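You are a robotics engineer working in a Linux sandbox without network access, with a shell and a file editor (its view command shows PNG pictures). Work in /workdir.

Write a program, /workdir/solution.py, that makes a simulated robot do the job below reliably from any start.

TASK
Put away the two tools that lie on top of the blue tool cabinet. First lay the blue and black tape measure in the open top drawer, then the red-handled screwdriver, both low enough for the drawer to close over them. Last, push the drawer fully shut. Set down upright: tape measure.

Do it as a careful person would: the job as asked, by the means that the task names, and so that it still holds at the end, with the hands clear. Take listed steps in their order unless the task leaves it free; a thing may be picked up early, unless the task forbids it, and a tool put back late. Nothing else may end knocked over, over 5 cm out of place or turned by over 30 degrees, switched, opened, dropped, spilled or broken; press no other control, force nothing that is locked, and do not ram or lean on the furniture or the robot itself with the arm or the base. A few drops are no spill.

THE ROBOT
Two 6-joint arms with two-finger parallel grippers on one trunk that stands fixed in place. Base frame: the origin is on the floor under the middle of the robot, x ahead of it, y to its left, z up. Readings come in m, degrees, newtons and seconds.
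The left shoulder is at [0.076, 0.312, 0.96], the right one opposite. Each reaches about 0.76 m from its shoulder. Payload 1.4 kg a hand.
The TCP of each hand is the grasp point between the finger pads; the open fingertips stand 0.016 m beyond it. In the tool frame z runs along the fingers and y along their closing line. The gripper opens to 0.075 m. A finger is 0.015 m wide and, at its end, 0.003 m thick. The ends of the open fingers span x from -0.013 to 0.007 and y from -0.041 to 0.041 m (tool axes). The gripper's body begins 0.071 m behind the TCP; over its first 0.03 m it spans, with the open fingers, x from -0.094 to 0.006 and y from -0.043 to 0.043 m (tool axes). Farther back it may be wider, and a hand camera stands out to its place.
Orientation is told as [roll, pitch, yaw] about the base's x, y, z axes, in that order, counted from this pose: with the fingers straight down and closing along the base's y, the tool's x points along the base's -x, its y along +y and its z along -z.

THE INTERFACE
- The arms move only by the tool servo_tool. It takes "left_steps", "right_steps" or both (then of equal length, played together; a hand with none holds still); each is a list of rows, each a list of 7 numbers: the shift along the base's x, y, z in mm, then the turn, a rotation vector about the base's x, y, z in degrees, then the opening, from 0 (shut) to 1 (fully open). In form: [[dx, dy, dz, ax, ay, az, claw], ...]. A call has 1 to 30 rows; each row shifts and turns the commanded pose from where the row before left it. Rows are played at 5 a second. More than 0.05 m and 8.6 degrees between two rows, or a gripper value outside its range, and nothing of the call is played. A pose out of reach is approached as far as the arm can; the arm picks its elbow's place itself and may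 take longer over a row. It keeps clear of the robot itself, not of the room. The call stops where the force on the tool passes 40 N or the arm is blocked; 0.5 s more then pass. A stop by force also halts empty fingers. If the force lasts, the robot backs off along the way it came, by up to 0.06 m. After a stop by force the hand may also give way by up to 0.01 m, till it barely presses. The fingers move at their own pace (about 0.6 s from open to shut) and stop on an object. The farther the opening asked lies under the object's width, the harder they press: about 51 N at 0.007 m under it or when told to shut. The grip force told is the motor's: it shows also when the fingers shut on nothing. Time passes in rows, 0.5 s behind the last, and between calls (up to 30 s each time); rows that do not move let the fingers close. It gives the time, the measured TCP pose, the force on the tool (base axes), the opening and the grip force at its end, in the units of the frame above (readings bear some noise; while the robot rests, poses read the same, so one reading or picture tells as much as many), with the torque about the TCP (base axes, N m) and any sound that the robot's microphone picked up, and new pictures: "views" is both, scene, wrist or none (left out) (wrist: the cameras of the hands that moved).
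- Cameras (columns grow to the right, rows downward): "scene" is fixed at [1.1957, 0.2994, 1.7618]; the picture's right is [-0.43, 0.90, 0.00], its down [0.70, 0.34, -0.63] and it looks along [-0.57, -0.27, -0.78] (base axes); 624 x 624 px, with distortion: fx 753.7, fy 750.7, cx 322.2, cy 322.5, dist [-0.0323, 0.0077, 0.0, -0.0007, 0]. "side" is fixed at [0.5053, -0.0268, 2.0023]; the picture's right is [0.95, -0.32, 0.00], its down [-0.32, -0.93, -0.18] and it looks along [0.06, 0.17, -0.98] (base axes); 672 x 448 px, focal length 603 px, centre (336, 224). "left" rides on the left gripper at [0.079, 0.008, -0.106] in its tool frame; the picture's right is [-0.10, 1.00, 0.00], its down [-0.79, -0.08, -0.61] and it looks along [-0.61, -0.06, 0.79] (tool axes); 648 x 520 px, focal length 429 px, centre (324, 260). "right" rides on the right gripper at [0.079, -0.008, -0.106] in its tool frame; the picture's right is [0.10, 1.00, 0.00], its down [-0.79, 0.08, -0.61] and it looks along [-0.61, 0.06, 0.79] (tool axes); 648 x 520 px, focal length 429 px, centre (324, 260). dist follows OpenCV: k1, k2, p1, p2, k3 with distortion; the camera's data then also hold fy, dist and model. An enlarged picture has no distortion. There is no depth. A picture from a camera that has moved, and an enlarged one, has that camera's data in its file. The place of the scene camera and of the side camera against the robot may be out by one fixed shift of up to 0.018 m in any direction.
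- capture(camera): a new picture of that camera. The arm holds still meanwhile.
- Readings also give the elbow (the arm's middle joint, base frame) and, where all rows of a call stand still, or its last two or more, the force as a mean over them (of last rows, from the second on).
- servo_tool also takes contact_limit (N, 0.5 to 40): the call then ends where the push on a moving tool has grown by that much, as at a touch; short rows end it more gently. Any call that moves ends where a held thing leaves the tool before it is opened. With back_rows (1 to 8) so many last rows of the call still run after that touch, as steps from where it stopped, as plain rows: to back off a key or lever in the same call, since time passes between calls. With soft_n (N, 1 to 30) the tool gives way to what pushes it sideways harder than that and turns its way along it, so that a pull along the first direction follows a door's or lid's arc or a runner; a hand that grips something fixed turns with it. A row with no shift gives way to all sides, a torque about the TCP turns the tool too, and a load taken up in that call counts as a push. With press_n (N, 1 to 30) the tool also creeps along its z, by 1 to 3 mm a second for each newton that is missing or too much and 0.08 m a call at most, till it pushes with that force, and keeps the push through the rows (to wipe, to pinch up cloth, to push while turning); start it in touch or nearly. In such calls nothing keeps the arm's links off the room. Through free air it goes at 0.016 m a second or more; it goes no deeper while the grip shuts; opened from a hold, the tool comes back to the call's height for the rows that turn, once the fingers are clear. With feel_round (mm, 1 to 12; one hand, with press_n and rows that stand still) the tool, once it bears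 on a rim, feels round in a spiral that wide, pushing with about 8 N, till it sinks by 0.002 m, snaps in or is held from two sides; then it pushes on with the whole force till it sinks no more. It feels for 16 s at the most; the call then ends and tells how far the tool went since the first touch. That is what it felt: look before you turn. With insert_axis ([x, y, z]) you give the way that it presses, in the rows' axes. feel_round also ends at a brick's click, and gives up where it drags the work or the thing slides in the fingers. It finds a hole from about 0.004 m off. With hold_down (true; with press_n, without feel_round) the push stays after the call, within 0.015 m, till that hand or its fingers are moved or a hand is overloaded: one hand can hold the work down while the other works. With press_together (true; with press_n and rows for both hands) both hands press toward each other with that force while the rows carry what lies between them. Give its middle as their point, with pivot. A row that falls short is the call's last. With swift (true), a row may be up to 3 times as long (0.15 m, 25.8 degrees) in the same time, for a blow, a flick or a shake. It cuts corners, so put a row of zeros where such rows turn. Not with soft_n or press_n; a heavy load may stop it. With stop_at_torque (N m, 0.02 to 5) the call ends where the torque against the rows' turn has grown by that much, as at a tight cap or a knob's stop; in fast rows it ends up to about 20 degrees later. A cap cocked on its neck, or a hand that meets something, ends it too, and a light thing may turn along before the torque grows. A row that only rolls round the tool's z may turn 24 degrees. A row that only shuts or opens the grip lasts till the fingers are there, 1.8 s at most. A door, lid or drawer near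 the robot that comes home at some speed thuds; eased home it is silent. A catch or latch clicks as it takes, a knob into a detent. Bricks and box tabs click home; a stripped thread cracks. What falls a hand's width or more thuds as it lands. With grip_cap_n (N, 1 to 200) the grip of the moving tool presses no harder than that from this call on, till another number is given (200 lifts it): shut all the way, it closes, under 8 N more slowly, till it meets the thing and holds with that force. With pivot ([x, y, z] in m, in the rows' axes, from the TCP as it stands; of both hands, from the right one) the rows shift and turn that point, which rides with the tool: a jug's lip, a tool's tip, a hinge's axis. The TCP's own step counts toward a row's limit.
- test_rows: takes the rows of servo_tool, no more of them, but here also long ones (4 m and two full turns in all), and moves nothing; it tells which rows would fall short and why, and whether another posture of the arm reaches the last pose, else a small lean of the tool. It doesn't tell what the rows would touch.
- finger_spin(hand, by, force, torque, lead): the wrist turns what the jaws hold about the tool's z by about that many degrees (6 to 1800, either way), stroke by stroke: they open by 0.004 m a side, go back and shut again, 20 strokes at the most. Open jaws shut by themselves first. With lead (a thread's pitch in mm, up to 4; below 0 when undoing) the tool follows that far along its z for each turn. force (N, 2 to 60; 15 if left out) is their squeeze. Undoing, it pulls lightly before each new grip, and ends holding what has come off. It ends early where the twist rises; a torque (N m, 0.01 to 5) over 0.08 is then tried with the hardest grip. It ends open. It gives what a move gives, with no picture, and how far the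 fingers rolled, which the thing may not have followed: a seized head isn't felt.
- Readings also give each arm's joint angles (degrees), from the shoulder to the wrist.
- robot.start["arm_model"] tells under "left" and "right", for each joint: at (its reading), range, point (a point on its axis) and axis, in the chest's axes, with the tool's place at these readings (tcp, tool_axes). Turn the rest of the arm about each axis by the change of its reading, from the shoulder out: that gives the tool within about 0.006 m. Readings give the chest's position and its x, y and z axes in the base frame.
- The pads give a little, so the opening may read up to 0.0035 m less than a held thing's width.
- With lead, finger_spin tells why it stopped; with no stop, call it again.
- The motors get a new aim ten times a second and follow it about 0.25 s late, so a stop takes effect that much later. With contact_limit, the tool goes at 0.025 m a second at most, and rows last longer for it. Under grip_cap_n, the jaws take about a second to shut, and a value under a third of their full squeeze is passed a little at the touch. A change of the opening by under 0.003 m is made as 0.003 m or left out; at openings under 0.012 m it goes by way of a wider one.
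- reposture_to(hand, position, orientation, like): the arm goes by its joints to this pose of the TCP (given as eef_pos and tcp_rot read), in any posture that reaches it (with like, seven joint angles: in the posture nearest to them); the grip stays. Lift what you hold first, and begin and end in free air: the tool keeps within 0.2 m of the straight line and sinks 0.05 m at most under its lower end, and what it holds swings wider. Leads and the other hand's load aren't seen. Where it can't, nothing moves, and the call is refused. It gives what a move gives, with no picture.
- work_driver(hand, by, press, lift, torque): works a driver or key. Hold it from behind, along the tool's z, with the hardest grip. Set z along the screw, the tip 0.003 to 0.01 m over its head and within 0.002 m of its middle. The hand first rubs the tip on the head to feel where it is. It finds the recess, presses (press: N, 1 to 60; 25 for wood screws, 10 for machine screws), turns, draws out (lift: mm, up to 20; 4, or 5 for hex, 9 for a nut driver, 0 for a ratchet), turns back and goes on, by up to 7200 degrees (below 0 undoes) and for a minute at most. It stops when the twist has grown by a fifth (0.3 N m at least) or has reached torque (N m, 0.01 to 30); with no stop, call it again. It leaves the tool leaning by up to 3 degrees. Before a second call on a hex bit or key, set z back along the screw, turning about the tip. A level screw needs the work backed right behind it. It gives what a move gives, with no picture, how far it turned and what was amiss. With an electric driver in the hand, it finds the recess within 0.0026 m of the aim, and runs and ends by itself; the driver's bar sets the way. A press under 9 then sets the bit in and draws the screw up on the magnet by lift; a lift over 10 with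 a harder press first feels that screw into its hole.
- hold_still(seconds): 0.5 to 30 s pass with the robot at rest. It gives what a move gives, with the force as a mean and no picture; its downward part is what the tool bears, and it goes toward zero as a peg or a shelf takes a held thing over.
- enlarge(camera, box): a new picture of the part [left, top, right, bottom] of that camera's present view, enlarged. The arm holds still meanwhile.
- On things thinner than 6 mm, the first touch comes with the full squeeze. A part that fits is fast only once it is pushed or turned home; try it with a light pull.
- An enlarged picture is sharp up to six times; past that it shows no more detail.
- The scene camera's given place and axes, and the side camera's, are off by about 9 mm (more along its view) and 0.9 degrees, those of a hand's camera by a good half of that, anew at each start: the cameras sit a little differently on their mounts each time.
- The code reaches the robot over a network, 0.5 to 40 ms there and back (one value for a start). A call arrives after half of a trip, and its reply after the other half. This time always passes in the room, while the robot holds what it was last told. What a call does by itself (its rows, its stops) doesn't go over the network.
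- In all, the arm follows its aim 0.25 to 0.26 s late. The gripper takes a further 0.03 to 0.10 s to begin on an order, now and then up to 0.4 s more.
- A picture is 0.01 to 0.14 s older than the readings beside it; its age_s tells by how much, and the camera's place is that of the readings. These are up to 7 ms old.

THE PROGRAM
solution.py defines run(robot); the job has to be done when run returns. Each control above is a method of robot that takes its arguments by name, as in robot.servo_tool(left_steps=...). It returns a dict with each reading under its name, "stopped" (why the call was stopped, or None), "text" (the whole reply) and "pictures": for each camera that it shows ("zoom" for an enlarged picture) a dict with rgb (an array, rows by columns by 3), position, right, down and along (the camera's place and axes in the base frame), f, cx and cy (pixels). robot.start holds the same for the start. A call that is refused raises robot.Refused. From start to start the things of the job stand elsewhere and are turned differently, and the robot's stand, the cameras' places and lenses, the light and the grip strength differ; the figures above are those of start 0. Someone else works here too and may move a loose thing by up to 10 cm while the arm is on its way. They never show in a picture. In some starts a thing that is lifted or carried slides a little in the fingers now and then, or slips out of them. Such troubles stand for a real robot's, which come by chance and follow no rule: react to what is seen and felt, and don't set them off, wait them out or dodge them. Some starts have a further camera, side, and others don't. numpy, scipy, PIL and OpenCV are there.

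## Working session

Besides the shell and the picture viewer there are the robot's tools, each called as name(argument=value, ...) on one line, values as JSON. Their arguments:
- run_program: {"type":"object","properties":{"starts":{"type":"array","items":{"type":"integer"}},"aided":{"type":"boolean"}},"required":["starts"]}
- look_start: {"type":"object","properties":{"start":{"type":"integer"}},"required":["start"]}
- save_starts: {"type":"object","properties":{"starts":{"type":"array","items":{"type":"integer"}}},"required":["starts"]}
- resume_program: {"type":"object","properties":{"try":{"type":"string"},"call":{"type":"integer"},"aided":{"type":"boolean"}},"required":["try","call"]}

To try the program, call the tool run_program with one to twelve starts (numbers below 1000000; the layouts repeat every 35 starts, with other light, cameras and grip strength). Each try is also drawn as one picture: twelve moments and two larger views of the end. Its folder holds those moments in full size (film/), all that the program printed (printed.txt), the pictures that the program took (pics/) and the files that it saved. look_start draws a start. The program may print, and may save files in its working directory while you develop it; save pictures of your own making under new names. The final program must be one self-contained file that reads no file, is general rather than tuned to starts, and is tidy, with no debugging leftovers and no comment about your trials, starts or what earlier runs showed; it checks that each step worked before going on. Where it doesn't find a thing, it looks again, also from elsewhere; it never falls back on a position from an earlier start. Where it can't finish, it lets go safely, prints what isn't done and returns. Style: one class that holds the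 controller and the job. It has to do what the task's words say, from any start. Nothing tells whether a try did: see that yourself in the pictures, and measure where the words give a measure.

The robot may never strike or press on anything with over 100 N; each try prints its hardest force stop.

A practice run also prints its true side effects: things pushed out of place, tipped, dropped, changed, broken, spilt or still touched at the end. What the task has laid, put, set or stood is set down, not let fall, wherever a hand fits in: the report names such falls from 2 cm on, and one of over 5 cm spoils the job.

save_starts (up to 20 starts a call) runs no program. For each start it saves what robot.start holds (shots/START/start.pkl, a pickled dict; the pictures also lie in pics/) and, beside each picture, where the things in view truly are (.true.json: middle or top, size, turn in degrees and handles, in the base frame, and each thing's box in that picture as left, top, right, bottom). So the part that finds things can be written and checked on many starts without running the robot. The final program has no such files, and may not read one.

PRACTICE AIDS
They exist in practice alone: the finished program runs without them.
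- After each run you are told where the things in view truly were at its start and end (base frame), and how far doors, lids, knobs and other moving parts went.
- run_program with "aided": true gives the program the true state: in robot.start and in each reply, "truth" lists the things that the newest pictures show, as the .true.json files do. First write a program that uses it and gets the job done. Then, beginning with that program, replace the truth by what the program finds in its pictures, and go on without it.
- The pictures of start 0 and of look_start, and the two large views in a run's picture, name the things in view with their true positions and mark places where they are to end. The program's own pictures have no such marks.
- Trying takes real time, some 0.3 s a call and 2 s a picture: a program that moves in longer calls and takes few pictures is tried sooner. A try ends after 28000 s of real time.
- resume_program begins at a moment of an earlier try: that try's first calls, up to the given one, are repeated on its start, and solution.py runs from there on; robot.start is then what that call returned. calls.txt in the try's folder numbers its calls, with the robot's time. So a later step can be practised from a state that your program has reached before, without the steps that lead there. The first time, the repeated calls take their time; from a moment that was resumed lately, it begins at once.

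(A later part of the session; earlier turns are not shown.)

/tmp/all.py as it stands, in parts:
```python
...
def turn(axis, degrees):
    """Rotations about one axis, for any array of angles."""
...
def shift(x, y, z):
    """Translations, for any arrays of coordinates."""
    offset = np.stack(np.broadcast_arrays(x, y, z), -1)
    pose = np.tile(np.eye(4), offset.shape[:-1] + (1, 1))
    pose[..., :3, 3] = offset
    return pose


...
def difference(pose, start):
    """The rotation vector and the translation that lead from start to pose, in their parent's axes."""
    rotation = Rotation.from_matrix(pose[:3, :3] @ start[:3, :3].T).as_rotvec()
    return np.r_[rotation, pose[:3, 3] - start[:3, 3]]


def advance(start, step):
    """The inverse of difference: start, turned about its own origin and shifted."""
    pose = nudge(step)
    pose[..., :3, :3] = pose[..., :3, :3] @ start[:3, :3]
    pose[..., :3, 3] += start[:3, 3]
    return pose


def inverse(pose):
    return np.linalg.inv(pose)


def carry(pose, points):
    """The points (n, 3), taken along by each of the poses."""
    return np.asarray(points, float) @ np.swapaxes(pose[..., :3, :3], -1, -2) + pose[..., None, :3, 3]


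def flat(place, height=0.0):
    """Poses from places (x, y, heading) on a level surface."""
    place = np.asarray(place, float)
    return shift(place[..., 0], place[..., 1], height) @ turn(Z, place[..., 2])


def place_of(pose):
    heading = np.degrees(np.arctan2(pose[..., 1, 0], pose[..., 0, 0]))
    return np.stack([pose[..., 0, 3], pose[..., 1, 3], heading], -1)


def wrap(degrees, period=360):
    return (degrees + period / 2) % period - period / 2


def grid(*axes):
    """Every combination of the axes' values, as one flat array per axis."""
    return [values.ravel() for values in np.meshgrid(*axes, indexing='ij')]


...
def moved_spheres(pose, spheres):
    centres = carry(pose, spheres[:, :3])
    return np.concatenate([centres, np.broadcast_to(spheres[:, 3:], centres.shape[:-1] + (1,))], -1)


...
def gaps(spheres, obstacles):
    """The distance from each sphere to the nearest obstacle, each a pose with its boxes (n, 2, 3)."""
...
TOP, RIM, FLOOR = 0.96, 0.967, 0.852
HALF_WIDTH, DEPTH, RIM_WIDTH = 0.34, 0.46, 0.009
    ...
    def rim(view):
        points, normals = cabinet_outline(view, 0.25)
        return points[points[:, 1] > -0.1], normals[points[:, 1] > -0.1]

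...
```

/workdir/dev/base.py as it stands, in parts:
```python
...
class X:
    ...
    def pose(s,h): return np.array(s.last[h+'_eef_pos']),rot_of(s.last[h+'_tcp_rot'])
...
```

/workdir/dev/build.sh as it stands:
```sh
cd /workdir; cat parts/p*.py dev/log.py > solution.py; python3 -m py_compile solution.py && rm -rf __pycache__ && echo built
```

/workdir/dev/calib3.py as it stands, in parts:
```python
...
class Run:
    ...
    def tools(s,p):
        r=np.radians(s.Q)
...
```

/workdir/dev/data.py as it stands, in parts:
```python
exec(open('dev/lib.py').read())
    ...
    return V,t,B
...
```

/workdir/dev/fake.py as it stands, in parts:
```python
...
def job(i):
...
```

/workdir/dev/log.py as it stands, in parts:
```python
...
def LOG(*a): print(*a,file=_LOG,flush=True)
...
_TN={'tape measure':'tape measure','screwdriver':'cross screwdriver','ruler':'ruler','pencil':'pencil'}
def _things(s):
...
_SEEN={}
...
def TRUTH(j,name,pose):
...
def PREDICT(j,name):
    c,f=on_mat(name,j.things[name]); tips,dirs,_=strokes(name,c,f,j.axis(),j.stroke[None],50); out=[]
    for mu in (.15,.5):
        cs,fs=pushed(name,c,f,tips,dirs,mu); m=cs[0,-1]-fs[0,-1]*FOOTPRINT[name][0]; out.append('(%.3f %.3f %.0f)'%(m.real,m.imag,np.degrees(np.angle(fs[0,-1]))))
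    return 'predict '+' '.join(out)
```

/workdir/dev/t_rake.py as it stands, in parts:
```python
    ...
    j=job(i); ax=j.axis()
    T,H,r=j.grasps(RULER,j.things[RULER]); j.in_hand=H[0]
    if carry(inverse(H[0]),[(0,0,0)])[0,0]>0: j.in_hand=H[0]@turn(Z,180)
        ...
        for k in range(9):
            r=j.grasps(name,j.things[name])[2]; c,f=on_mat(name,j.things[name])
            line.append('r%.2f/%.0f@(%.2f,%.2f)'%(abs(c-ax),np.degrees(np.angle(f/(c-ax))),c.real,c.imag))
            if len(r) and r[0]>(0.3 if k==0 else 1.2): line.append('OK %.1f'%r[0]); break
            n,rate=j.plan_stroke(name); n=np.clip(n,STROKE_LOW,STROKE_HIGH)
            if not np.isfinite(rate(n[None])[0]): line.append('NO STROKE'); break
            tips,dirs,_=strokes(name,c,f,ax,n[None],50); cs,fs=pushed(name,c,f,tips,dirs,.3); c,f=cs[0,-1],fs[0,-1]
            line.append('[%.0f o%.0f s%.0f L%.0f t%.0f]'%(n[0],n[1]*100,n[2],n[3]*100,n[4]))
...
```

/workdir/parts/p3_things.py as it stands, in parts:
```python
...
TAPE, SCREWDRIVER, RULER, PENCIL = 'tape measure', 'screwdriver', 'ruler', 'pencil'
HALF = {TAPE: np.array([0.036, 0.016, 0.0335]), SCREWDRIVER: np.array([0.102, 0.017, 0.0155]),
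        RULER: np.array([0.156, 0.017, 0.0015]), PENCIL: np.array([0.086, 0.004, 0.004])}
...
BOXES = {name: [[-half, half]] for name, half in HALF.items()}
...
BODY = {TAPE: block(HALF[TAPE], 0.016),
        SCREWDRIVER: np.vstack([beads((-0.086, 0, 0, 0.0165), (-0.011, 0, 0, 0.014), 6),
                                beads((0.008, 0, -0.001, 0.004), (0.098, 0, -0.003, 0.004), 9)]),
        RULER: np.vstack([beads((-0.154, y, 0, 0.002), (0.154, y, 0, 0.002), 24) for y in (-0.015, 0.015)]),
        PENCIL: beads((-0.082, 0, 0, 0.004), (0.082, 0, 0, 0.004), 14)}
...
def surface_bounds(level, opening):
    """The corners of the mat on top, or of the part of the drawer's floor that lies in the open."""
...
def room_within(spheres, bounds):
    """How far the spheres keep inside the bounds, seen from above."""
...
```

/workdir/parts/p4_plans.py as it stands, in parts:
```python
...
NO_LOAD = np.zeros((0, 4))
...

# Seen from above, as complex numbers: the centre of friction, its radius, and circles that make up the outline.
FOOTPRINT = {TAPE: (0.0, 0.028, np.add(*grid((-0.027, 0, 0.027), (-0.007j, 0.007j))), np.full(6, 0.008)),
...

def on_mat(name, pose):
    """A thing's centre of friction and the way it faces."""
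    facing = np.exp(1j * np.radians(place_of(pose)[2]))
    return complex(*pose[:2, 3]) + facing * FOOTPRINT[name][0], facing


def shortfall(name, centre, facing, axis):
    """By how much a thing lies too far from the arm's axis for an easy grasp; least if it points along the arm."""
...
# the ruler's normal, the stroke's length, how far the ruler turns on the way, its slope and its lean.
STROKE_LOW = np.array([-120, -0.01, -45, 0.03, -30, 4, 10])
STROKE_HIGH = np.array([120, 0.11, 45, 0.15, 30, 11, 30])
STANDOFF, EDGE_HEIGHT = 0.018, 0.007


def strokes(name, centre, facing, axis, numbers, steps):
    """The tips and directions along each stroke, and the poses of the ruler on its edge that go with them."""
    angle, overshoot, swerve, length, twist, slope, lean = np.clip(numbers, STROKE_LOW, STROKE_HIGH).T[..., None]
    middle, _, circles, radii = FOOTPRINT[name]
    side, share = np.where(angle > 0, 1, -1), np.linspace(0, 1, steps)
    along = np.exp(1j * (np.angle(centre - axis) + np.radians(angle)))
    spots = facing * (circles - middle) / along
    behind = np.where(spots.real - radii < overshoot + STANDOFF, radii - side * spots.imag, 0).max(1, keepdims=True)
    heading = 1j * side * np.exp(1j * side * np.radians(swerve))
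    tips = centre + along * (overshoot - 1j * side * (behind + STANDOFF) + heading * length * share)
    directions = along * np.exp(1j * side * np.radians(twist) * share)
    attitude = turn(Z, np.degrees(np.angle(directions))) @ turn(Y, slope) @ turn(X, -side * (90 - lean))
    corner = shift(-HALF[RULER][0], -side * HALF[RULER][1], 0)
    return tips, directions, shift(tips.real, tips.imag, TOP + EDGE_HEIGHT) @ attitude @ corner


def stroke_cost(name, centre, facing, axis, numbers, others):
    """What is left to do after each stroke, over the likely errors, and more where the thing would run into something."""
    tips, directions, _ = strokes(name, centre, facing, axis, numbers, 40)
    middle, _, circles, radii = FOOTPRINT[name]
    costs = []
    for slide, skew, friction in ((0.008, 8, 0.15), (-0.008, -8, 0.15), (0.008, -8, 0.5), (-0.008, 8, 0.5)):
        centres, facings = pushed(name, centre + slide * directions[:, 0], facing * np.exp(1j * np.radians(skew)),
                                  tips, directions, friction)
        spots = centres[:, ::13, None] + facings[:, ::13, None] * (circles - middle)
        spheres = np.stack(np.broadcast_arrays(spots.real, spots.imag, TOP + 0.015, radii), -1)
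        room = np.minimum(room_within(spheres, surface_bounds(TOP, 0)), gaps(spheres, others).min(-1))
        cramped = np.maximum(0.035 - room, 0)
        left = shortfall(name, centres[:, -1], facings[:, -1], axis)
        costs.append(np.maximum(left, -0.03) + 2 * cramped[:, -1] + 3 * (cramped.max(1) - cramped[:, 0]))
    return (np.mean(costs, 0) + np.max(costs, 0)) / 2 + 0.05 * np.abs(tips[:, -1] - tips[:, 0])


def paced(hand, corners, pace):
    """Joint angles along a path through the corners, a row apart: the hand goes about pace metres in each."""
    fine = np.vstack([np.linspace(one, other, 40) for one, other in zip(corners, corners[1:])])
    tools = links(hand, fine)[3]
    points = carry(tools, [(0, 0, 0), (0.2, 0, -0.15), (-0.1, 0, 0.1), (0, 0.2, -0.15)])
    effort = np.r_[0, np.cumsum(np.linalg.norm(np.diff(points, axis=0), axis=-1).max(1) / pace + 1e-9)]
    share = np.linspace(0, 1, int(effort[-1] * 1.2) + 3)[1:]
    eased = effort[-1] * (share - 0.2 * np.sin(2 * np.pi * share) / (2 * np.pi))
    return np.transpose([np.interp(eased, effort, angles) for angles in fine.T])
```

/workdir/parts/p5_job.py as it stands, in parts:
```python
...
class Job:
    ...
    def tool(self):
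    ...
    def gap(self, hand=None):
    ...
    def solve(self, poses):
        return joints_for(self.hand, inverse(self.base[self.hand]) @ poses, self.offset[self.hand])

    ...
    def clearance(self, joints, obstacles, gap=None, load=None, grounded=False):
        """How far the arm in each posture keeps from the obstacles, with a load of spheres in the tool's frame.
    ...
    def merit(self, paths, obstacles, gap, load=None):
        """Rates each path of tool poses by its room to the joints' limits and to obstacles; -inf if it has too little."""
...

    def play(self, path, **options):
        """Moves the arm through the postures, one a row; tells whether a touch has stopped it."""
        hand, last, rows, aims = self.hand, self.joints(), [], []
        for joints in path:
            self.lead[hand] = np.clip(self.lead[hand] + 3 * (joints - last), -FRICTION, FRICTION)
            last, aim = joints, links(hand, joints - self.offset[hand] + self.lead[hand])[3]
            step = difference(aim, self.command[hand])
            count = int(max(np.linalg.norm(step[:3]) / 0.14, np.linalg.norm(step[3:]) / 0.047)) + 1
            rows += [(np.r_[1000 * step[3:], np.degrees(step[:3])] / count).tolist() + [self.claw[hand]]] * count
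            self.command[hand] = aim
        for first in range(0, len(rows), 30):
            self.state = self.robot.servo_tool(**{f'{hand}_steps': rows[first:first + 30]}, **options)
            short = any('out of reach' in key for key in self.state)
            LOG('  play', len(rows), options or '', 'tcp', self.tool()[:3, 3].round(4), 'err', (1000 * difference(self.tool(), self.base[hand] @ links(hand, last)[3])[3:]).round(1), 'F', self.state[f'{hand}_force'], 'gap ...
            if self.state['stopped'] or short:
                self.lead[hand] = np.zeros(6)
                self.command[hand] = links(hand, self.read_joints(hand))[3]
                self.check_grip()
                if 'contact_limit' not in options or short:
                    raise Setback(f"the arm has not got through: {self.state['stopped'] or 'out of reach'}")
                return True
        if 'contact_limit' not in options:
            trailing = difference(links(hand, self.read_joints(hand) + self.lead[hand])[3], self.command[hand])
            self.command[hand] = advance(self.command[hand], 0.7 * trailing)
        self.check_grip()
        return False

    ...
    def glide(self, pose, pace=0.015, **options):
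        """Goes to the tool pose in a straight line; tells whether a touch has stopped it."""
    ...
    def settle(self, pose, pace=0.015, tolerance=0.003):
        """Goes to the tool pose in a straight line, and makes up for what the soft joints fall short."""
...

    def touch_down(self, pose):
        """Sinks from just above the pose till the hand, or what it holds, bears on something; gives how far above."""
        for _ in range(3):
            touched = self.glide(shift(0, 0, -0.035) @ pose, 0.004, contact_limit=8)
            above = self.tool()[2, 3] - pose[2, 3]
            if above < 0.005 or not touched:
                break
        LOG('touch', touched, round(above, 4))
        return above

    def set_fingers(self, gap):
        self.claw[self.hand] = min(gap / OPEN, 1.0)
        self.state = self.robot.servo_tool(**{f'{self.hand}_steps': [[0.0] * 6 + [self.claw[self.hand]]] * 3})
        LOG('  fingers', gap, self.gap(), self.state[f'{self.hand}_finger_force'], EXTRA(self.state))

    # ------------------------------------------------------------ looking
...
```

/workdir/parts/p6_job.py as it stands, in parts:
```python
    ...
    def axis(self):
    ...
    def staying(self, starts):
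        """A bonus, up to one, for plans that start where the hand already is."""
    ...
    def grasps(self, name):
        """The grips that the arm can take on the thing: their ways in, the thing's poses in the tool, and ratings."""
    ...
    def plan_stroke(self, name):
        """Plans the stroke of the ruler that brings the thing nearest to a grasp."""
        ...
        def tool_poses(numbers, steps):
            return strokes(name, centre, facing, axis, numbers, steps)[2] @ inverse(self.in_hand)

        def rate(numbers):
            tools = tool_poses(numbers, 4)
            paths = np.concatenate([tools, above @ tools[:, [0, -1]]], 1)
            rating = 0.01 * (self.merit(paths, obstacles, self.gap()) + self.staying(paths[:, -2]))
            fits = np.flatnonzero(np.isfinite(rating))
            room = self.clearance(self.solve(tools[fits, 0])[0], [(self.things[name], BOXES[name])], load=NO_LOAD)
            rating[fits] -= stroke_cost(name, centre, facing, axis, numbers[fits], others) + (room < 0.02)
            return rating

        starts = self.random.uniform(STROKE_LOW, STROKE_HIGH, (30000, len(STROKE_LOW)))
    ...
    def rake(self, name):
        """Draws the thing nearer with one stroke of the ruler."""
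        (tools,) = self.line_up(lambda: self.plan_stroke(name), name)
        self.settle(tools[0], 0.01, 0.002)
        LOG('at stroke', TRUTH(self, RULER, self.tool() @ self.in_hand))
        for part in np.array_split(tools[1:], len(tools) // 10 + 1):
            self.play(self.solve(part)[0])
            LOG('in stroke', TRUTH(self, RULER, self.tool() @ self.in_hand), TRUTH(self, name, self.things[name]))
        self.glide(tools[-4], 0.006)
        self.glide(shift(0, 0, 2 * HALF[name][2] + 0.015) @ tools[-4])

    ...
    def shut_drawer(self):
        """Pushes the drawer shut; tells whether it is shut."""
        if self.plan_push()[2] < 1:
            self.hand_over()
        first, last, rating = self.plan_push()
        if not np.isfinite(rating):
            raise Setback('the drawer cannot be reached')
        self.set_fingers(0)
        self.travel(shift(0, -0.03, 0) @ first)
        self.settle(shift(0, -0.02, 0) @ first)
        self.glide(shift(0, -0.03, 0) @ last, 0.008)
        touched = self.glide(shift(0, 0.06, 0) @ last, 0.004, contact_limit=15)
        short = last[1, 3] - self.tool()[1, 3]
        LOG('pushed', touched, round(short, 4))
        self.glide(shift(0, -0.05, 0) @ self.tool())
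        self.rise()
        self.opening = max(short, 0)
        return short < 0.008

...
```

```bash
cd /workdir; python3 - <<'E'
s=open('parts/p4_plans.py').read()
old=s[s.index("# Seen from above"):s.index("def on_mat")]
new='''# Seen from above, as complex numbers: the centre of friction, its radius, and the circles that make up the outline,
# with their radii and the heights up to which the ruler's edge takes hold of them.
FOOTPRINT = {TAPE: (0.0, 0.028, np.add(*grid((-0.026, 0, 0.026), (-0.007j, 0.007j))), np.full(6, 0.008), np.ones(6)),
             SCREWDRIVER: (-0.04, 0.035, np.r_[np.linspace(-0.086, -0.012, 6), np.linspace(0.006, 0.097, 14)] + 0j,
                           np.r_[0.016, 0.016, 0.015, 0.015, 0.014, 0.012, np.full(14, 0.004)],
                           np.r_[np.full(6, 0.02), np.linspace(0.012, 0.007, 14)])}


def pushed(name, centre, facing, tips, directions, slope, friction):
    """Where a thing's centre of friction goes, and how it faces, as the ruler moves along each stroke.

    Tips and directions (strokes, steps) tell where the ruler's far end is and which way the ruler points."""
    middle, radius, circles, radii, heights = FOOTPRINT[name]
    strokes, low_part = np.arange(len(tips)), np.minimum(heights / np.tan(np.radians(slope)), 0.25)
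    centre, facing = np.broadcast_to(centre, len(tips)), np.broadcast_to(facing, len(tips))
    centres, facings = [centre], [facing]
    for tip, along, motion in zip(tips.T[1:], directions.T[1:], np.diff(tips).T):
        for _ in range(2):
            spots = (centre[:, None] + facing[:, None] * (circles - middle) - tip[:, None]) / along[:, None]
            away = spots - np.minimum(spots.real, 0)
            depth = np.where(spots.real > -low_part, radii + 0.0015 - np.abs(away), 0)
            deepest = strokes, depth.argmax(1)
            normal = np.exp(1j * np.angle(away[deepest])) * along
            lever = facing * (circles - middle)[deepest[1]] - radii[deepest[1]] * normal
            turning = (normal * lever.conj()) / radius
            push = np.maximum(depth[deepest], 0) / (1 + turning.imag ** 2)
            slip = (motion / normal).imag - push * turning.imag * turning.real
            drag = np.clip(slip / (1 + turning.real ** 2), -friction * push, friction * push)
            centre = centre + normal * (push + 1j * drag)
            facing = facing * np.exp(1j * (push * turning.imag + drag * turning.real) / radius)
            motion = 0 * motion
        centres.append(centre)
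        facings.append(facing)
    return np.transpose(centres), np.transpose(facings)


'''
s=s.replace(old,new)
s=s.replace("STROKE_LOW = np.array([-120, -0.01, -45, 0.03, -30, 4, 10])\nSTROKE_HIGH = np.array([120, 0.11, 45, 0.15, 30, 11, 30])\nSTANDOFF, EDGE_HEIGHT = 0.018, 0.007",
"STROKE_LOW = np.array([-120, -0.01, -45, 0.03, -30, 3, 10])\nSTROKE_HIGH = np.array([120, 0.11, 45, 0.15, 30, 10, 30])\nSTANDOFF = 0.018")
s=s.replace("middle, _, circles, radii = FOOTPRINT[name]","middle, _, circles, radii, _ = FOOTPRINT[name]")
s=s.replace("shift(tips.real, tips.imag, TOP + EDGE_HEIGHT)","shift(tips.real, tips.imag, TOP)")
old=s[s.index("    costs = []\n"):s.index("        spots = centres[:, ::13")]
new='''    overshoot, slope = np.clip(numbers, STROKE_LOW, STROKE_HIGH).T[[1, 5], :, None]
    costs = []
    for slide, skew, friction in ((0.014, 8, 0.15), (-0.01, -8, 0.15), (0.014, -8, 0.5), (-0.01, 8, 0.5)):
        centres, facings = pushed(name, centre + slide * directions[:, 0], facing * np.exp(1j * np.radians(skew)),
                                  tips, directions, slope * (1 - skew / 40), friction)
'''
s=s.replace(old,new)
s=s.replace('''    return (np.mean(costs, 0) + np.max(costs, 0)) / 2 + 0.05 * np.abs(tips[:, -1] - tips[:, 0])''','''    too_high = np.maximum((overshoot + 0.03) * np.tan(np.radians(slope)) - 0.011, 0)[:, 0]
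    return (np.mean(costs, 0) + np.max(costs, 0)) / 2 + 0.05 * np.abs(tips[:, -1] - tips[:, 0]) + 8 * too_high''')
open('parts/p4_plans.py','w').write(s)

s=open('parts/p5_job.py').read()
old=s[s.index("    def touch_down"):s.index("    def set_fingers")]
new='''    def touch_down(self, pose):
        """Sinks from just above the pose till the hand, or what it holds, bears on something; gives how far above."""
        depth = 0.0
        for _ in range(4):
            touched = self.glide(shift(0, 0, -depth - 0.008) @ pose, 0.004, contact_limit=8)
            above = self.tool()[2, 3] - pose[2, 3]
            LOG('touch', touched, round(above, 4), (1000 * difference(self.tool(), pose)[3:5]).round(1))
            if above < 0.006 and (touched or above > -depth - 0.003):
                break
            depth += 0.005 * (above < 0)
        if not touched:
            self.glide(self.tool(), contact_limit=40)
        return above

'''
s=s.replace(old,new)
open('parts/p5_job.py','w').write(s)

s=open('parts/p6_job.py').read()
old=s[s.index("        self.settle(tools[0], 0.01, 0.002)"):s.index("        self.glide(tools[-4], 0.006)")]
new='''        self.settle(shift(0, 0, 0.02) @ tools[0], 0.01, 0.002)
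        ruler = tools @ self.in_hand
        dip = np.c_[0.025 * np.cross((0, 0, 1), ruler[:, :3, 0]), np.zeros((len(tools), 3))]
        pressed = np.array([advance(tool, step) for tool, step in zip(tools, dip)])
        self.glide(pressed[0], 0.008, contact_limit=40)
        LOG('at stroke', TRUTH(self, RULER, self.tool() @ self.in_hand))
        STROKELOG(self, name, 0)
        self.play(self.solve(pressed[1:])[0], contact_limit=40)
        STROKELOG(self, name, 1)
        LOG('in stroke', TRUTH(self, RULER, self.tool() @ self.in_hand), 'lag', (1000 * difference(self.tool() @ self.in_hand @ shift(.156, 0, 0), ruler[-1] @ shift(.156, 0, 0))[3:]).round())
'''
s=s.replace(old,new)
s=s.replace("        self.glide(tools[-4], 0.006)\n        self.glide(shift(0, 0, 2 * HALF[name][2] + 0.015) @ tools[-4])","        self.glide(tools[-5], 0.006, contact_limit=40)\n        self.glide(shift(0, 0, 2 * HALF[name][2] + 0.015) @ tools[-5])")
open('parts/p6_job.py','w').write(s)
s=open('dev/log.py').read()
s=s.replace("pushed(name,c,f,tips,dirs,mu)","pushed(name,c,f,tips,dirs,j.stroke[5],mu)")
s+='''_ST=[]
def STROKELOG(j,name,k):
    import pickle
    T0=_things(j.robot.start)
    if not T0: return
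    d=T0['top tool cabinet drawer inside']; B=inverse(flat([*d['top'][:2],d['yaw']])@shift(0,.081,0))
    _SEEN.update(_things(j.state)); tr={}
    for n in (name,RULER):
        t=_SEEN.get(_TN[n]); tr[n]=(carry(B,[t['centre']])[0],wrap(t['yaw']+place_of(B)[2]),t['tilt'],t['foot_top_z'][0])
    if k==0: _ST.append(dict(name=name,stroke=j.stroke,axis=j.axis(),pose=j.things[name],true=[]))
    _ST[-1]['true'].append(tr); pickle.dump(_ST,open('strokes.pkl','wb'))
'''
open('dev/log.py','w').write(s)
E
echo "def STROKELOG(*a): pass" >> dev/fake.py
sed -i 's/pushed(name,c,f,tips,dirs,.3)/pushed(name,c,f,tips,dirs,n[5],.3)/; s/n,rate=j.plan_stroke(name); n=np.clip(n,STROKE_LOW,STROKE_HIGH)/n=None/; s/            if not np.isfinite(rate(n\[None\])\[0\]): line.append(.NO STROKE.); break/            try: j.plan_stroke(name); n=j.stroke\n            except Setback: line.append("NO STROKE"); break/; s/j.grasps(RULER,j.things\[RULER\])/j.grasps(RULER)/; s/j.grasps(name,j.things\[name\])/j.grasps(name)/; s/t%.0f\]/t%.0f sl%.0f]/; s/,n\[4\]))/,n[4],n[5]))/' dev/t_rake.py
sed -i "s/    return j$/    if j.hand=='right': j.things[RULER]=j.things[RULER]@turn(Z,180)\n    return j/" dev/fake.py; sed -i "/if j.hand=='right'/d" dev/t_plan.py
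export OMP_NUM_THREADS=1 OPENBLAS_NUM_THREADS=1
(python3 dev/t_rake.py 0 1 2 3 4 5 6 7 8 9 > /tmp/a.txt 2>&1 & python3 dev/t_rake.py 10 11 12 13 14 15 16 17 18 19 > /tmp/b.txt 2>&1; wait); cat /tmp/a.txt /tmp/b.txt | sed 's/@([^)]*)//g' | cut -c1-330
```

```text
0 tape r0.49/152 [-2 o-1 s-45 L3 t12 sl10] r0.49/152 [-2 o-1 s-45 L3 t12 sl10] r0.49/152 [-2 o-1 s-45 L3 t12 sl10] r0.49/152 [-2 o-1 s-45 L3 t12 sl10] r0.49/152 [-2 o-1 s-45 L3 t12 sl10] r0.49/152 [-2 o-1 s-45 L3 t12 sl10] r0.49/152 [-2 o-1 s-45 L3 t12 sl10] r0.49/152 [-2 o-1 s-45 L3 t12 sl10] r0.49/152 [-2 o-1 s-45 L3 t12 sl10]
0 scre r0.72/-15 [20 o4 s15 L15 t6 sl8] r0.67/16 [42 o3 s9 L15 t-3 sl9] r0.58/28 [45 o8 s3 L6 t-30 sl5] r0.54/6 [-3 o4 s8 L3 t-1 sl8] r0.54/3 [-3 o4 s8 L3 t-1 sl8] r0.53/3 [-3 o4 s8 L3 t-1 sl8] r0.53/3 [-3 o4 s8 L3 t-1 sl8] r0.53/3 [-3 o4 s8 L3 t-1 sl8] r0.52/3 [-6 o2 s14 L3 t-2 sl10] 11s
1 tape r0.39/77 [9 o3 s-45 L3 t1 sl10] r0.39/78 [37 o3 s-1 L3 t-1 sl10] r0.39/70 [36 o3 s2 L3 t-7 sl10] r0.38/55 [33 o3 s-42 L3 t4 sl10] r0.38/54 [33 o3 s-44 L3 t5 sl10] r0.38/54 [33 o3 s-44 L3 t5 sl10] r0.38/54 [33 o3 s-43 L3 t5 sl10] r0.38/54 [33 o3 s-43 L3 t5 sl10] r0.38/54 [33 o3 s-43 L3 t5 sl10] 8s
1 scre r0.55/-37 [-42 o3 s6 L3 t-24 sl9] r0.54/-13 [-42 o3 s6 L3 t-24 sl9] r0.53/-14 [-42 o3 s6 L3 t-24 sl9] r0.52/-14 [-42 o3 s6 L3 t-24 sl9] r0.52/-14 [-42 o3 s6 L3 t-24 sl9] r0.51/-14 [-42 o3 s6 L3 t-24 sl9] r0.50/-14 [-25 o2 s-13 L3 t-18 sl10] r0.50/-3 [-25 o2 s-13 L3 t-18 sl10] r0.50/-4 [-25 o2 s-13 L3 t-18 sl10] 12s
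2 tape r0.72/10 [-63 o4 s10 L15 t14 sl8] r0.60/17 [-53 o4 s-16 L6 t-1 sl9] r0.57/-0 [-26 o3 s-34 L3 t25 sl10] r0.57/-0 [-26 o3 s-34 L3 t25 sl10] r0.57/-0 [-26 o3 s-34 L3 t25 sl10] r0.57/-0 [-26 o3 s-34 L3 t25 sl10] r0.57/-0 [-26 o3 s-34 L3 t25 sl10] r0.57/-0 [-26 o3 s-34 L3 t25 sl10] r0.57/-0 [-26 o3 s-34 L3 t25 sl10] 10s
3 scre r0.63/180 [-57 o8 s5 L12 t-30 sl6] r0.55/157 [-17 o-1 s45 L3 t-12 sl10] r0.55/163 [-11 o3 s-25 L3 t30 sl9] r0.55/161 [-0 o-1 s7 L5 t4 sl10] r0.55/165 [-10 o5 s-30 L3 t10 sl5] r0.55/163 [-13 o7 s45 L3 t1 sl6] r0.55/164 [-11 o8 s43 L3 t2 sl6] r0.54/165 [-11 o8 s45 L3 t2 sl6] r0.54/165 [-11 o8 s44 L3 t3 sl6] 11s
4 tape r0.44/-173 [-46 o4 s23 L3 t-4 sl9] r0.43/-174 [-32 o3 s-23 L3 t6 sl10] r0.42/179 [-32 o3 s-23 L3 t6 sl10] r0.42/170 [-34 o4 s33 L3 t4 sl9] r0.42/165 [-11 o3 s45 L3 t4 sl10] r0.41/167 [-6 o4 s38 L3 t8 sl9] r0.41/167 [-6 o4 s39 L3 t8 sl9] r0.41/168 [-5 o4 s-45 L3 t7 sl9] r0.41/168 [-5 o4 s-45 L3 t7 sl9] 9s
4 scre r0.63/-120 [74 o9 s-1 L15 t-30 sl5] r0.48/-142 [34 o3 s4 L3 t5 sl9] r0.47/-140 [34 o3 s4 L3 t5 sl9] r0.47/-140 [34 o3 s4 L3 t5 sl9] r0.46/-140 [34 o3 s4 L3 t5 sl9] r0.46/-140 [34 o3 s4 L3 t5 sl9] r0.45/-140 [34 o3 s4 L3 t5 sl9] r0.45/-140 [34 o3 s4 L3 t5 sl9] r0.44/-140 [29 o2 s-35 L3 t16 sl9] 11s
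5 scre r0.66/11 [64 o1 s-13 L15 t-30 sl8] r0.57/22 [-59 o5 s-23 L7 t1 sl8] r0.53/11 [14 o3 s-39 L4 t14 sl10] r0.53/17 [20 o3 s-45 L4 t9 sl10] r0.53/21 [57 o3 s-45 L3 t-3 sl10] r0.53/25 [56 o3 s-14 L3 t-22 sl10] r0.52/30 [55 o3 s-43 L3 t0 sl10] r0.52/33 [44 o3 s-45 L3 t-4 sl10] r0.52/36 [54 o3 s-45 L3 t-9 sl10] 11s
6 tape r0.40/52 [39 o3 s-21 L3 t1 sl10] r0.40/42 [38 o3 s-27 L3 t2 sl10] r0.40/40 [38 o3 s-31 L3 t3 sl10] r0.40/40 [35 o3 s-33 L3 t5 sl10] r0.39/40 [36 o3 s-32 L3 t4 sl10] r0.39/39 [36 o3 s-31 L3 t3 sl10] r0.39/39 [34 o3 s-45 L3 t7 sl10] r0.39/39 [34 o3 s-45 L3 t7 sl10] r0.39/39 [34 o3 s-45 L3 t7 sl10] 8s
7 scre r0.61/-2 [49 o1 s-9 L15 t-24 sl10] r0.54/14 [38 o3 s23 L3 t1 sl8] r0.53/17 [23 o2 s-21 L3 t-14 sl10] r0.53/5 [23 o2 s-21 L3 t-14 sl10] r0.53/6 [23 o2 s-21 L3 t-14 sl10] r0.53/6 [23 o2 s-21 L3 t-14 sl10] r0.53/6 [23 o2 s-21 L3 t-14 sl10] r0.53/6 [-17 o4 s-19 L3 t16 sl8] r0.53/1 [41 o4 s-45 L3 t12 sl8] 12s
8 tape r0.74/-157 [60 o11 s-1 L15 t-30 sl4] r0.63/-160 [-64 o4 s-15 L10 t1 sl9] r0.56/-174 [-52 o4 s-45 L3 t6 sl9] r0.56/-174 [-55 o4 s-45 L3 t6 sl10] r0.56/-174 [-55 o4 s-45 L3 t6 sl9] r0.56/-174 [-55 o4 s-45 L3 t6 sl9] r0.56/-174 [-55 o4 s-45 L3 t6 sl9] r0.56/-174 [-55 o4 s-45 L3 t6 sl9] r0.56/-174 [-55 o4 s-45 L3 t6 sl9] 10s
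8 scre r0.95/102 [-16 o-1 s45 L15 t30 sl5] r0.95/144 [-31 o0 s21 L5 t-4 sl8] r0.93/163 [-23 o2 s-23 L3 t-4 sl8] r0.93/159 [-2 o-1 s45 L6 t9 sl9] r0.93/164 [-23 o3 s-24 L3 t2 sl7] r0.93/157 [-2 o-1 s36 L6 t10 sl8] r0.93/162 [-16 o2 s-45 L3 t9 sl8] r0.93/160 [-15 o2 s-39 L3 t12 sl8] r0.93/158 [-0 o-1 s42 L6 t13 sl8] 10s
9 tape r0.44/-150 [-6 o-0 s-44 L4 t3 sl10] r0.44/-165 [-3 o2 s45 L3 t7 sl10] r0.44/-165 [-3 o2 s45 L3 t7 sl10] r0.44/-165 [-3 o2 s45 L3 t7 sl10] r0.44/-165 [-3 o2 s45 L3 t7 sl10] r0.44/-165 [-3 o2 s45 L3 t7 sl10] r0.44/-165 [-3 o2 s45 L3 t7 sl10] r0.44/-165 [-3 o2 s45 L3 t8 sl10] r0.44/-165 [-3 o2 s45 L3 t8 sl10] 10s
9 scre r0.79/109 [53 o7 s7 L15 t-28 sl6] r0.73/13 [53 o2 s0 L15 t-14 sl9] r0.64/30 [60 o2 s0 L15 t-16 sl9] r0.53/34 [22 o2 s-38 L3 t-24 sl10] r0.54/1 [22 o2 s-38 L3 t-24 sl10] r0.54/-6 [22 o2 s-38 L3 t-24 sl10] r0.54/-5 [-26 o1 s-35 L3 t-11 sl8] r0.54/-11 [-13 o0 s-27 L3 t-2 sl8] r0.54/-8 [-14 o-0 s-36 L3 t-3 sl8] 12s
10 tape r0.68/-76 [68 o9 s-10 L15 t-30 sl5] r0.57/-153 [43 o3 s-32 L3 t-22 sl10] r0.56/-161 [47 o3 s-45 L3 t12 sl10] r0.56/-161 [47 o3 s-45 L3 t12 sl10] r0.56/-161 [47 o3 s-45 L3 t12 sl10] r0.56/-161 [47 o3 s-45 L3 t12 sl10] r0.56/-161 [47 o3 s-45 L3 t13 sl10] r0.56/-161 [47 o3 s-45 L3 t13 sl10] r0.56/-161 [47 o3 s-45 L3 t13 sl1
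10 scre r0.84/-97 [-43 o3 s20 L15 t5 sl8] r0.80/-7 [-41 o3 s4 L15 t-10 sl8] r0.72/-21 [21 o4 s10 L13 t13 sl9] r0.67/27 [55 o3 s-6 L15 t-30 sl10] r0.58/11 [69 o6 s-45 L3 t-1 sl7] r0.57/14 [70 o6 s-43 L3 t-1 sl7] r0.57/17 [70 o6 s-42 L3 t-1 sl7] r0.57/19 [71 o6 s-45 L3 t-2 sl7] r0.57/21 [58 o2 s-42 L3 t-30 sl10] 11s
11 tape r0.75/123 [-47 o3 s19 L14 t15 sl7] r0.65/171 [62 o6 s-41 L15 t-30 sl8] r0.57/-160 [57 o3 s-17 L3 t-30 sl10] r0.56/-154 [56 o3 s-31 L3 t-23 sl10] r0.55/-148 [40 o3 s-32 L3 t-1 sl10] r0.54/-141 [35 o2 s44 L3 t16 sl10] r0.54/-143 [31 o3 s-28 L3 t10 sl10] r0.54/-141 [33 o3 s-32 L3 t9 sl10] r0.54/-141 [31 o3 s-27 L3 t10 sl10]
11 scre r0.94/-90 [-27 o-1 s24 L14 t30 sl6] r0.93/-35 [-20 o1 s25 L10 t30 sl7] r0.90/15 [26 o3 s19 L15 t10 sl10] r0.82/27 [49 o3 s6 L15 t-15 sl10] r0.72/23 [59 o1 s-4 L15 t-22 sl10] r0.62/28 [35 o3 s11 L9 t-3 sl10] r0.57/24 [18 o3 s-14 L3 t7 sl10] r0.57/23 [59 o3 s-45 L3 t1 sl10] r0.57/26 [69 o6 s-23 L3 t1 sl7] 10s
12 tape r0.74/-42 [-60 o3 s1 L15 t-24 sl9] r0.64/-27 [62 o9 s-45 L15 t-21 sl5] r0.55/29 [43 o3 s-45 L3 t-7 sl10] r0.55/35 [35 o3 s-45 L3 t5 sl10] r0.55/37 [25 o3 s-27 L3 t12 sl10] r0.55/37 [25 o3 s-16 L3 t12 sl10] r0.55/37 [25 o3 s-16 L3 t12 sl10] r0.55/37 [25 o3 s-17 L3 t12 sl10] r0.55/37 [25 o3 s-17 L3 t12 sl10] 10s
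12 scre r0.81/14 [49 o2 s3 L15 t-9 sl10] r0.71/31 [51 o2 s5 L15 t-12 sl10] r0.61/28 [-57 o5 s-45 L9 t-4 sl6] r0.58/6 [64 o4 s-45 L3 t0 sl8] r0.58/8 [69 o6 s-43 L3 t1 sl7] r0.58/11 [-61 o3 s-45 L3 t-1 sl10] r0.57/8 [-61 o4 s-45 L3 t-0 sl9] r0.57/5 [67 o5 s-45 L3 t1 sl8] r0.57/8 [69 o5 s-45 L3 t2 sl8] 11s
13 tape r0.35/141 [29 o5 s-40 L3 t10 sl8] r0.35/141 [28 o4 s-45 L3 t6 sl9] r0.35/141 [28 o4 s-45 L3 t6 sl9] r0.35/141 [28 o4 s-45 L3 t6 sl9] r0.35/141 [28 o4 s-45 L3 t6 sl9] r0.35/141 [28 o4 s-45 L3 t6 sl9] r0.35/141 [28 o4 s-45 L3 t6 sl9] r0.35/141 [28 o4 s-45 L3 t6 sl9] r0.35/141 [28 o4 s-45 L3 t6 sl9] 7s
13 scre r0.76/-167 [-41 o10 s4 L15 t-23 sl4] r0.68/168 [-60 o11 s-2 L15 t-30 sl4] r0.56/156 [64 o5 s2 L9 t-4 sl7] r0.49/151 [-45 o1 s-45 L3 t-0 sl10] r0.49/147 [-41 o2 s-18 L3 t-4 sl8] r0.48/141 [-49 o3 s16 L3 t-14 sl8] r0.48/143 [-23 o2 s-31 L3 t-9 sl10] r0.48/144 [-34 o-1 s43 L3 t5 sl8] r0.48/147 [-32 o-1 s38 L3 t6 sl9] 11s
14 tape r0.53/60 [53 o3 s10 L3 t-13 sl10] r0.52/38 [-54 o3 s-45 L3 t2 sl10] r0.52/35 [-51 o3 s-45 L3 t4 sl10] r0.52/35 [-51 o3 s-45 L3 t5 sl10] r0.52/35 [-51 o3 s-45 L3 t5 sl10] r0.52/35 [-51 o3 s-45 L3 t5 sl10] r0.52/35 [-51 o3 s-45 L3 t5 sl10] r0.52/35 [-51 o3 s-45 L3 t5 sl10] r0.52/35 [-51 o3 s-45 L3 t5 sl10] 9s
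14 scre r0.73/-25 [-50 o3 s13 L5 t-27 sl8] r0.71/-19 [-0 o-1 s45 L3 t18 sl8] r0.71/-18 [-0 o-0 s40 L3 t20 sl8] r0.71/-18 [-0 o1 s34 L3 t13 sl9] r0.71/-17 [-0 o-0 s45 L3 t13 sl7] r0.71/-17 [-0 o-0 s45 L3 t14 sl7] r0.71/-17 [-0 o-0 s45 L3 t13 sl7] r0.71/-17 [-0 o-0 s45 L3 t13 sl7] r0.71/-17 [-0 o-0 s45 L3 t13 sl7] 10s
15 tape r0.68/-129 [57 o3 s1 L15 t-21 sl10] r0.57/-154 [51 o3 s8 L3 t-30 sl10] r0.56/-161 [60 o4 s-45 L3 t-30 sl9] r0.55/-152 [52 o3 s3 L3 t-7 sl10] r0.54/-140 [32 o4 s40 L3 t4 sl9] r0.54/-144 [41 o3 s-45 L3 t15 sl10] r0.54/-144 [42 o3 s-42 L3 t14 sl10] r0.54/-144 [42 o3 s-42 L3 t14 sl10] r0.54/-144 [42 o3 s-43 L3 t14 sl10] 10s
15 scre r0.90/12 [31 o3 s17 L15 t6 sl8] r0.82/28 [44 o2 s10 L15 t-5 sl10] r0.72/29 [52 o2 s4 L15 t-13 sl10] r0.62/28 [60 o3 s-5 L8 t-28 sl10] r0.57/24 [64 o5 s-45 L3 t-6 sl8] r0.57/27 [25 o3 s-27 L3 t5 sl10] r0.57/28 [25 o4 s-28 L3 t6 sl9] r0.57/28 [25 o3 s-26 L3 t8 sl10] r0.57/28 [25 o3 s-26 L3 t8 sl10] 10s
16 scre r0.71/-80 [-57 o11 s3 L15 t-30 sl4] r0.60/-13 [-58 o1 s-12 L11 t-28 sl9] r0.54/-22 [-15 o5 s-21 L3 t6 sl8] r0.54/-22 [-22 o11 s28 L3 t5 sl3] r0.54/-22 [-22 o11 s28 L3 t5 sl3] r0.54/-22 [-22 o11 s25 L3 t5 sl3] r0.54/-23 [-23 o11 s22 L3 t5 sl3] r0.53/-23 [-22 o11 s22 L3 t5 sl3] r0.53/-23 [-22 o11 s21 L3 t5 sl3] 11s
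17 tape r0.76/-131 [54 o3 s7 L15 t-13 sl10] r0.65/-156 [-72 o6 s-20 L11 t0 sl7] r0.57/177 [-60 o3 s-45 L3 t-25 sl10] r0.56/157 [-55 o3 s-45 L3 t5 sl10] r0.56/156 [-54 o3 s-45 L3 t6 sl10] r0.56/154 [-53 o3 s-45 L3 t6 sl10] r0.56/152 [-30 o4 s-45 L3 t-1 sl9] r0.56/152 [-28 o3 s-39 L3 t4 sl10] r0.55/149 [-35 o3 s-45 L3 t-0 sl10] 11
17 scre r0.84/-32 [-47 o3 s18 L10 t-8 sl7] r0.78/-31 [-1 o2 s45 L5 t30 sl8] r0.77/-23 [-19 o0 s45 L3 t9 sl10] r0.77/-22 [-4 o-1 s44 L3 t30 sl10] r0.77/-22 [-0 o-0 s45 L3 t30 sl10] r0.77/-22 [-0 o-0 s45 L3 t30 sl10] r0.77/-22 [-0 o-0 s45 L3 t30 sl10] r0.77/-22 [-0 o-0 s45 L3 t30 sl10] r0.77/-22 [-0 o-0 s45 L3 t30 sl10] 11s
18 scre r0.65/-12 [-23 o11 s0 L4 t26 sl4] r0.65/-19 [-1 o0 s45 L3 t23 sl9] r0.65/-17 [-0 o-0 s40 L3 t26 sl9] r0.65/-17 [-0 o-0 s41 L3 t25 sl10] r0.65/-17 [-0 o-0 s42 L3 t26 sl10] r0.65/-17 [-0 o-0 s42 L3 t26 sl10] r0.65/-17 [-0 o-0 s43 L3 t27 sl10] r0.65/-17 [-0 o-0 s43 L3 t28 sl10] r0.65/-17 [-0 o-0 s43 L3 t28 sl10] 10s
19 tape r0.60/-13 [66 o5 s-27 L3 t-30 sl8] r0.57/1 [26 o2 s-37 L3 t18 sl10] r0.57/4 [26 o2 s-37 L3 t18 sl10] r0.57/8 [26 o2 s-37 L3 t18 sl10] r0.56/12 [24 o1 s-32 L3 t21 sl10] r0.56/21 [45 o3 s30 L3 t-26 sl9] r0.56/18 [43 o3 s-45 L3 t15 sl10] r0.56/18 [43 o3 s-45 L3 t15 sl10] r0.56/18 [43 o3 s-45 L3 t15 sl10] 10s
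19 scre r0.73/-99 [-64 o11 s5 L15 t-30 sl5] r0.62/-21 [-57 o2 s-3 L7 t-29 sl10] r0.58/-23 [-2 o5 s33 L3 t5 sl8] r0.58/-19 [-2 o1 s-0 L3 t16 sl9] r0.58/-19 [-0 o3 s33 L3 t13 sl10] r0.58/-19 [-0 o2 s33 L3 t13 sl10] r0.58/-19 [-0 o2 s33 L3 t13 sl10] r0.58/-19 [-0 o2 s33 L3 t13 sl10] r0.58/-19 [-0 o2 s33 L3 t13 sl10] 11s
```

```bash
cd /workdir; python3 - <<'E'
s=open('parts/p4_plans.py').read()
old=s[s.index("def pushed"):s.index("    centre, facing = np.broadcast_to")]
new='''def pushed(name, centre, facing, stroke, friction):
    """Where a thing's centre of friction goes, and how it faces, as the ruler moves along each stroke.

    The strokes tell, step by step, where the ruler's far end is, which way it points, and its height and gradient."""
    middle, radius, circles, radii, tops = FOOTPRINT[name]
    tips, directions, heights, gradient = stroke
    strokes = np.arange(len(tips))
'''
s=s.replace(old,new)
s=s.replace("for tip, along, motion in zip(tips.T[1:], directions.T[1:], np.diff(tips).T):","for tip, along, height, motion in zip(tips.T[1:], directions.T[1:], heights.T[1:], np.diff(tips).T):")
s=s.replace("depth = np.where(spots.real > -low_part, radii + 0.0015 - np.abs(away), 0)","edge = np.maximum(height, 0)[:, None] - gradient * np.minimum(spots.real, 0)\n            depth = np.where(edge < tops, radii + 0.0015 - np.abs(away), 0)")
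old=s[s.index("def strokes"):s.index("def paced")]
new='''def strokes(name, centre, facing, axis, numbers, steps):
    """The strokes with these numbers, and the poses of the ruler on its edge along them.

    The ruler's far end bears lightly on the mat, but for where the ruler has to pass over the rim."""
    angle, overshoot, swerve, length, twist, slope, lean = np.clip(numbers, STROKE_LOW, STROKE_HIGH).T[..., None]
    middle, _, circles, radii, _ = FOOTPRINT[name]
    side, share, gradient = np.where(angle > 0, 1, -1), np.linspace(0, 1, steps), np.tan(np.radians(slope))
    along = np.exp(1j * (np.angle(centre - axis) + np.radians(angle)))
    spots = facing * (circles - middle) / along
    behind = np.where(spots.real - radii < overshoot + STANDOFF, radii - side * spots.imag, 0).max(1, keepdims=True)
    heading = 1j * side * np.exp(1j * side * np.radians(swerve))
    tips = centre + along * (overshoot - 1j * side * (behind + STANDOFF) + heading * length * share)
    directions = along * np.exp(1j * side * np.radians(twist) * share)
    back = np.linspace(0, 0.2, 11)
    edge = tips[..., None] - back * directions[..., None]
    off_mat = (np.abs(edge.real) > HALF_WIDTH - 0.022) | (np.abs(edge.imag - DEPTH / 2) > DEPTH / 2 - 0.022)
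    heights = np.where(off_mat, 0.011 - back * gradient[..., None], -1).max(-1, initial=-0.005)
    attitude = turn(Z, np.degrees(np.angle(directions))) @ turn(Y, slope) @ turn(X, -side * (90 - lean))
    corner = shift(-HALF[RULER][0], -side * HALF[RULER][1], 0)
    return (tips, directions, heights, gradient), shift(tips.real, tips.imag, TOP + heights) @ attitude @ corner


def stroke_cost(name, centre, facing, axis, numbers, others):
    """What is left to do after each stroke, over the likely errors; more if the thing is jammed, passed over or left still."""
    (tips, directions, heights, gradient), _ = strokes(name, centre, facing, axis, numbers, 40)
    middle, _, circles, radii, _ = FOOTPRINT[name]
    costs = []
    for slide, skew, friction in ((0.014, 8, 0.15), (-0.01, -8, 0.15), (0.014, -8, 0.5), (-0.01, 8, 0.5)):
        centres, facings = pushed(name, centre + slide * directions[:, 0], facing * np.exp(1j * np.radians(skew)),
                                  (tips, directions, heights + skew / 2500, gradient), friction)
        spots = centres[:, ::13, None] + facings[:, ::13, None] * (circles - middle)
        spheres = np.stack(np.broadcast_arrays(spots.real, spots.imag, TOP + 0.015, radii), -1)
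        room = np.minimum(room_within(spheres, surface_bounds(TOP, 0)), gaps(spheres, others).min(-1))
        cramped = np.maximum(0.04 - room, 0)
        left = np.maximum(shortfall(name, centres[:, -1], facings[:, -1], axis), -0.03)
        still = np.maximum(0.04 - np.abs(spots[:, -1] - spots[:, 0]).max(1), 0)
        costs.append(left + 2 * cramped[:, -1] + 2 * (cramped.max(1) - cramped[:, 0]) + 1.5 * still)
    passing = np.abs(tips - centres) * gradient + np.maximum(heights, 0)
    too_high = np.maximum(passing[:, 10:].mean(1) - 0.008, 0)
    return (np.mean(costs, 0) + np.max(costs, 0)) / 2 + 0.05 * np.abs(tips[:, -1] - tips[:, 0]) + 6 * too_high


'''
open('parts/p4_plans.py','w').write(s.replace(old,new))
s=open('parts/p6_job.py').read()
s=s.replace("numbers, steps)[2] @ inverse(self.in_hand)","numbers, steps)[1] @ inverse(self.in_hand)")
old=s[s.index("            rating = 0.01 * (self.merit(paths, obstacles, self.gap())"):s.index("            return rating\n")]
new='''            rating = 0.01 * (self.merit(paths, obstacles, self.gap(), NO_LOAD) + self.staying(paths[:, -2]))
            fits = np.flatnonzero(np.isfinite(rating))
            room = np.minimum(self.clearance(self.solve(tools[fits, 0])[0], [(self.things[name], BOXES[name])], load=NO_LOAD),
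                              gaps(moved_spheres(tools[fits] @ self.in_hand, BODY[RULER]), others).min((1, 2), initial=1))
            rating[fits] -= stroke_cost(name, centre, facing, axis, numbers[fits], others) + (room < 0.02)
'''
s=s.replace(old,new)
old=s[s.index("        self.settle(shift(0, 0, 0.02) @ tools[0]"):s.index("        LOG('at stroke'")]
new='''        self.settle(shift(0, 0, 0.022) @ tools[0], 0.01, 0.002)
        self.glide(tools[0], 0.008, steer=False)
'''
s=s.replace(old,new)
s=s.replace("self.play(self.solve(pressed[1:])[0], contact_limit=40)","self.play(self.solve(tools[1:])[0], steer=False)")
s=s.replace("ruler[-1] @ shift(.156","tools[-1] @ self.in_hand @ shift(.156")
s=s.replace("self.glide(tools[-5], 0.006, contact_limit=40)","self.glide(tools[-5], 0.006, steer=False)")
open('parts/p6_job.py','w').write(s)
s=open('parts/p5_job.py').read()
s=s.replace('''    def play(self, path, **options):
        """Moves the arm through the postures, one a row; tells whether a touch has stopped it."""''','''    def play(self, path, steer=True, **options):
        """Moves the arm through the postures, one a row; tells whether a touch has stopped it.

        In free air it steers: how far the arm then falls short is made up for in later moves."""''')
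s=s.replace("        if 'contact_limit' not in options:\n            trailing","        if steer:\n            trailing")
s=s.replace("@ pose, 0.004, contact_limit=8)","@ pose, 0.004, steer=False, contact_limit=8)").replace("self.glide(self.tool(), contact_limit=40)","self.glide(self.tool(), steer=False)")
open('parts/p5_job.py','w').write(s)
s=open('parts/p6_job.py').read()
s=s.replace("0.004, contact_limit=15)","0.004, steer=False, contact_limit=15)")
open('parts/p6_job.py','w').write(s)
s=open('dev/log.py').read()
s=s.replace("tips,dirs,_=strokes(","st,_=strokes(").replace("pushed(name,c,f,tips,dirs,j.stroke[5],mu)","pushed(name,c,f,st,mu)")
open('dev/log.py','w').write(s)
E
cat > dev/t_rake.py <<'E'
exec(open('dev/fake.py').read())
import time,sys
V='-v' in sys.argv
for i in [int(a) for a in sys.argv[1:] if a!='-v']:
    j=job(i); ax=j.axis()
    T,H,r=j.grasps(RULER); j.in_hand=H[r.argmax()]
    del j.things[RULER]; j.held=RULER; j.state=dict(j.state); j.state[j.hand+'_finger_gap']=.033
    for name in (TAPE,SCREWDRIVER):
        line=[]; t0=time.time()
        for k in range(10):
            r=j.grasps(name)[2].max(initial=-9); c,f=on_mat(name,j.things[name])
            line.append('%.0f/%.0f'%(100*abs(c-ax),np.degrees(np.angle(f/(c-ax))))+V*('@(%.2f,%.2f)'%(c.real,c.imag)))
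            if r>(0 if k==0 else 1.2): line.append('OK'); break
            try: j.plan_stroke(name); n=j.stroke
            except Setback: line.append("NO STROKE"); break
            st,_=strokes(name,c,f,ax,n[None],50); cs,fs=pushed(name,c,f,st,.3); c,f=cs[0,-1],fs[0,-1]
            if V: line.append('[%.0f o%.0f s%.0f L%.0f t%.0f sl%.0f]'%(n[0],n[1]*100,n[2],n[3]*100,n[4],n[5]))
            m=c-f*FOOTPRINT[name][0]; j.things[name]=flat([m.real,m.imag,np.degrees(np.angle(f))],TOP+HALF[name][2])
        if k or 'NO' in line[-1]: print(i,name[:4],*line,flush=True)
        del j.things[name]
E
cat > dev/rakeall.sh <<'E'
cd /workdir; export OMP_NUM_THREADS=1 OPENBLAS_NUM_THREADS=1
(python3 dev/t_rake.py 0 1 2 3 4 5 6 7 8 9 10 > /tmp/a.txt 2>&1 & python3 dev/t_rake.py 11 12 13 14 15 16 17 18 19 > /tmp/b.txt 2>&1; wait); cat /tmp/a.txt /tmp/b.txt | cut -c1-200
E
bash dev/rakeall.sh
```

```text
0 scre 72/-15 66/15 57/22 OK
2 tape 72/10 60/17 OK
3 scre 63/180 55/153 OK
4 scre 63/-120 49/-139 OK
5 scre 66/11 57/33 OK
8 tape 74/-157 63/-157 OK
8 scre 95/102 92/143 84/143 79/148 73/145 67/142 63/141 62/143 62/137 61/145
9 scre 79/109 73/19 63/31 53/33 OK
10 tape 68/-76 58/-159 OK
10 scre 84/-97 80/-7 71/-11 65/9 58/17 OK
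11 tape 75/123 64/156 58/-168 OK
11 scre 94/-90 94/-56 90/1 82/28 72/31 62/31 59/4 OK
12 tape 74/-42 64/-24 57/15 OK
12 scre 81/14 71/28 61/33 58/-13 OK
13 scre 76/-167 69/169 57/158 OK
14 scre 73/-25 67/11 58/26 OK
15 tape 68/-129 57/-165 OK
15 scre 90/12 82/27 71/31 61/30 OK
16 scre 71/-80 60/-13 OK
17 tape 76/-131 65/-168 57/-156 OK
17 scre 84/-32 77/-31 73/7 65/18 58/21 OK
18 scre 65/-12 59/9 OK
19 scre 73/-99 62/-20 56/7 OK
```

```bash
cd /workdir; bash dev/build.sh
```

```text
built
```

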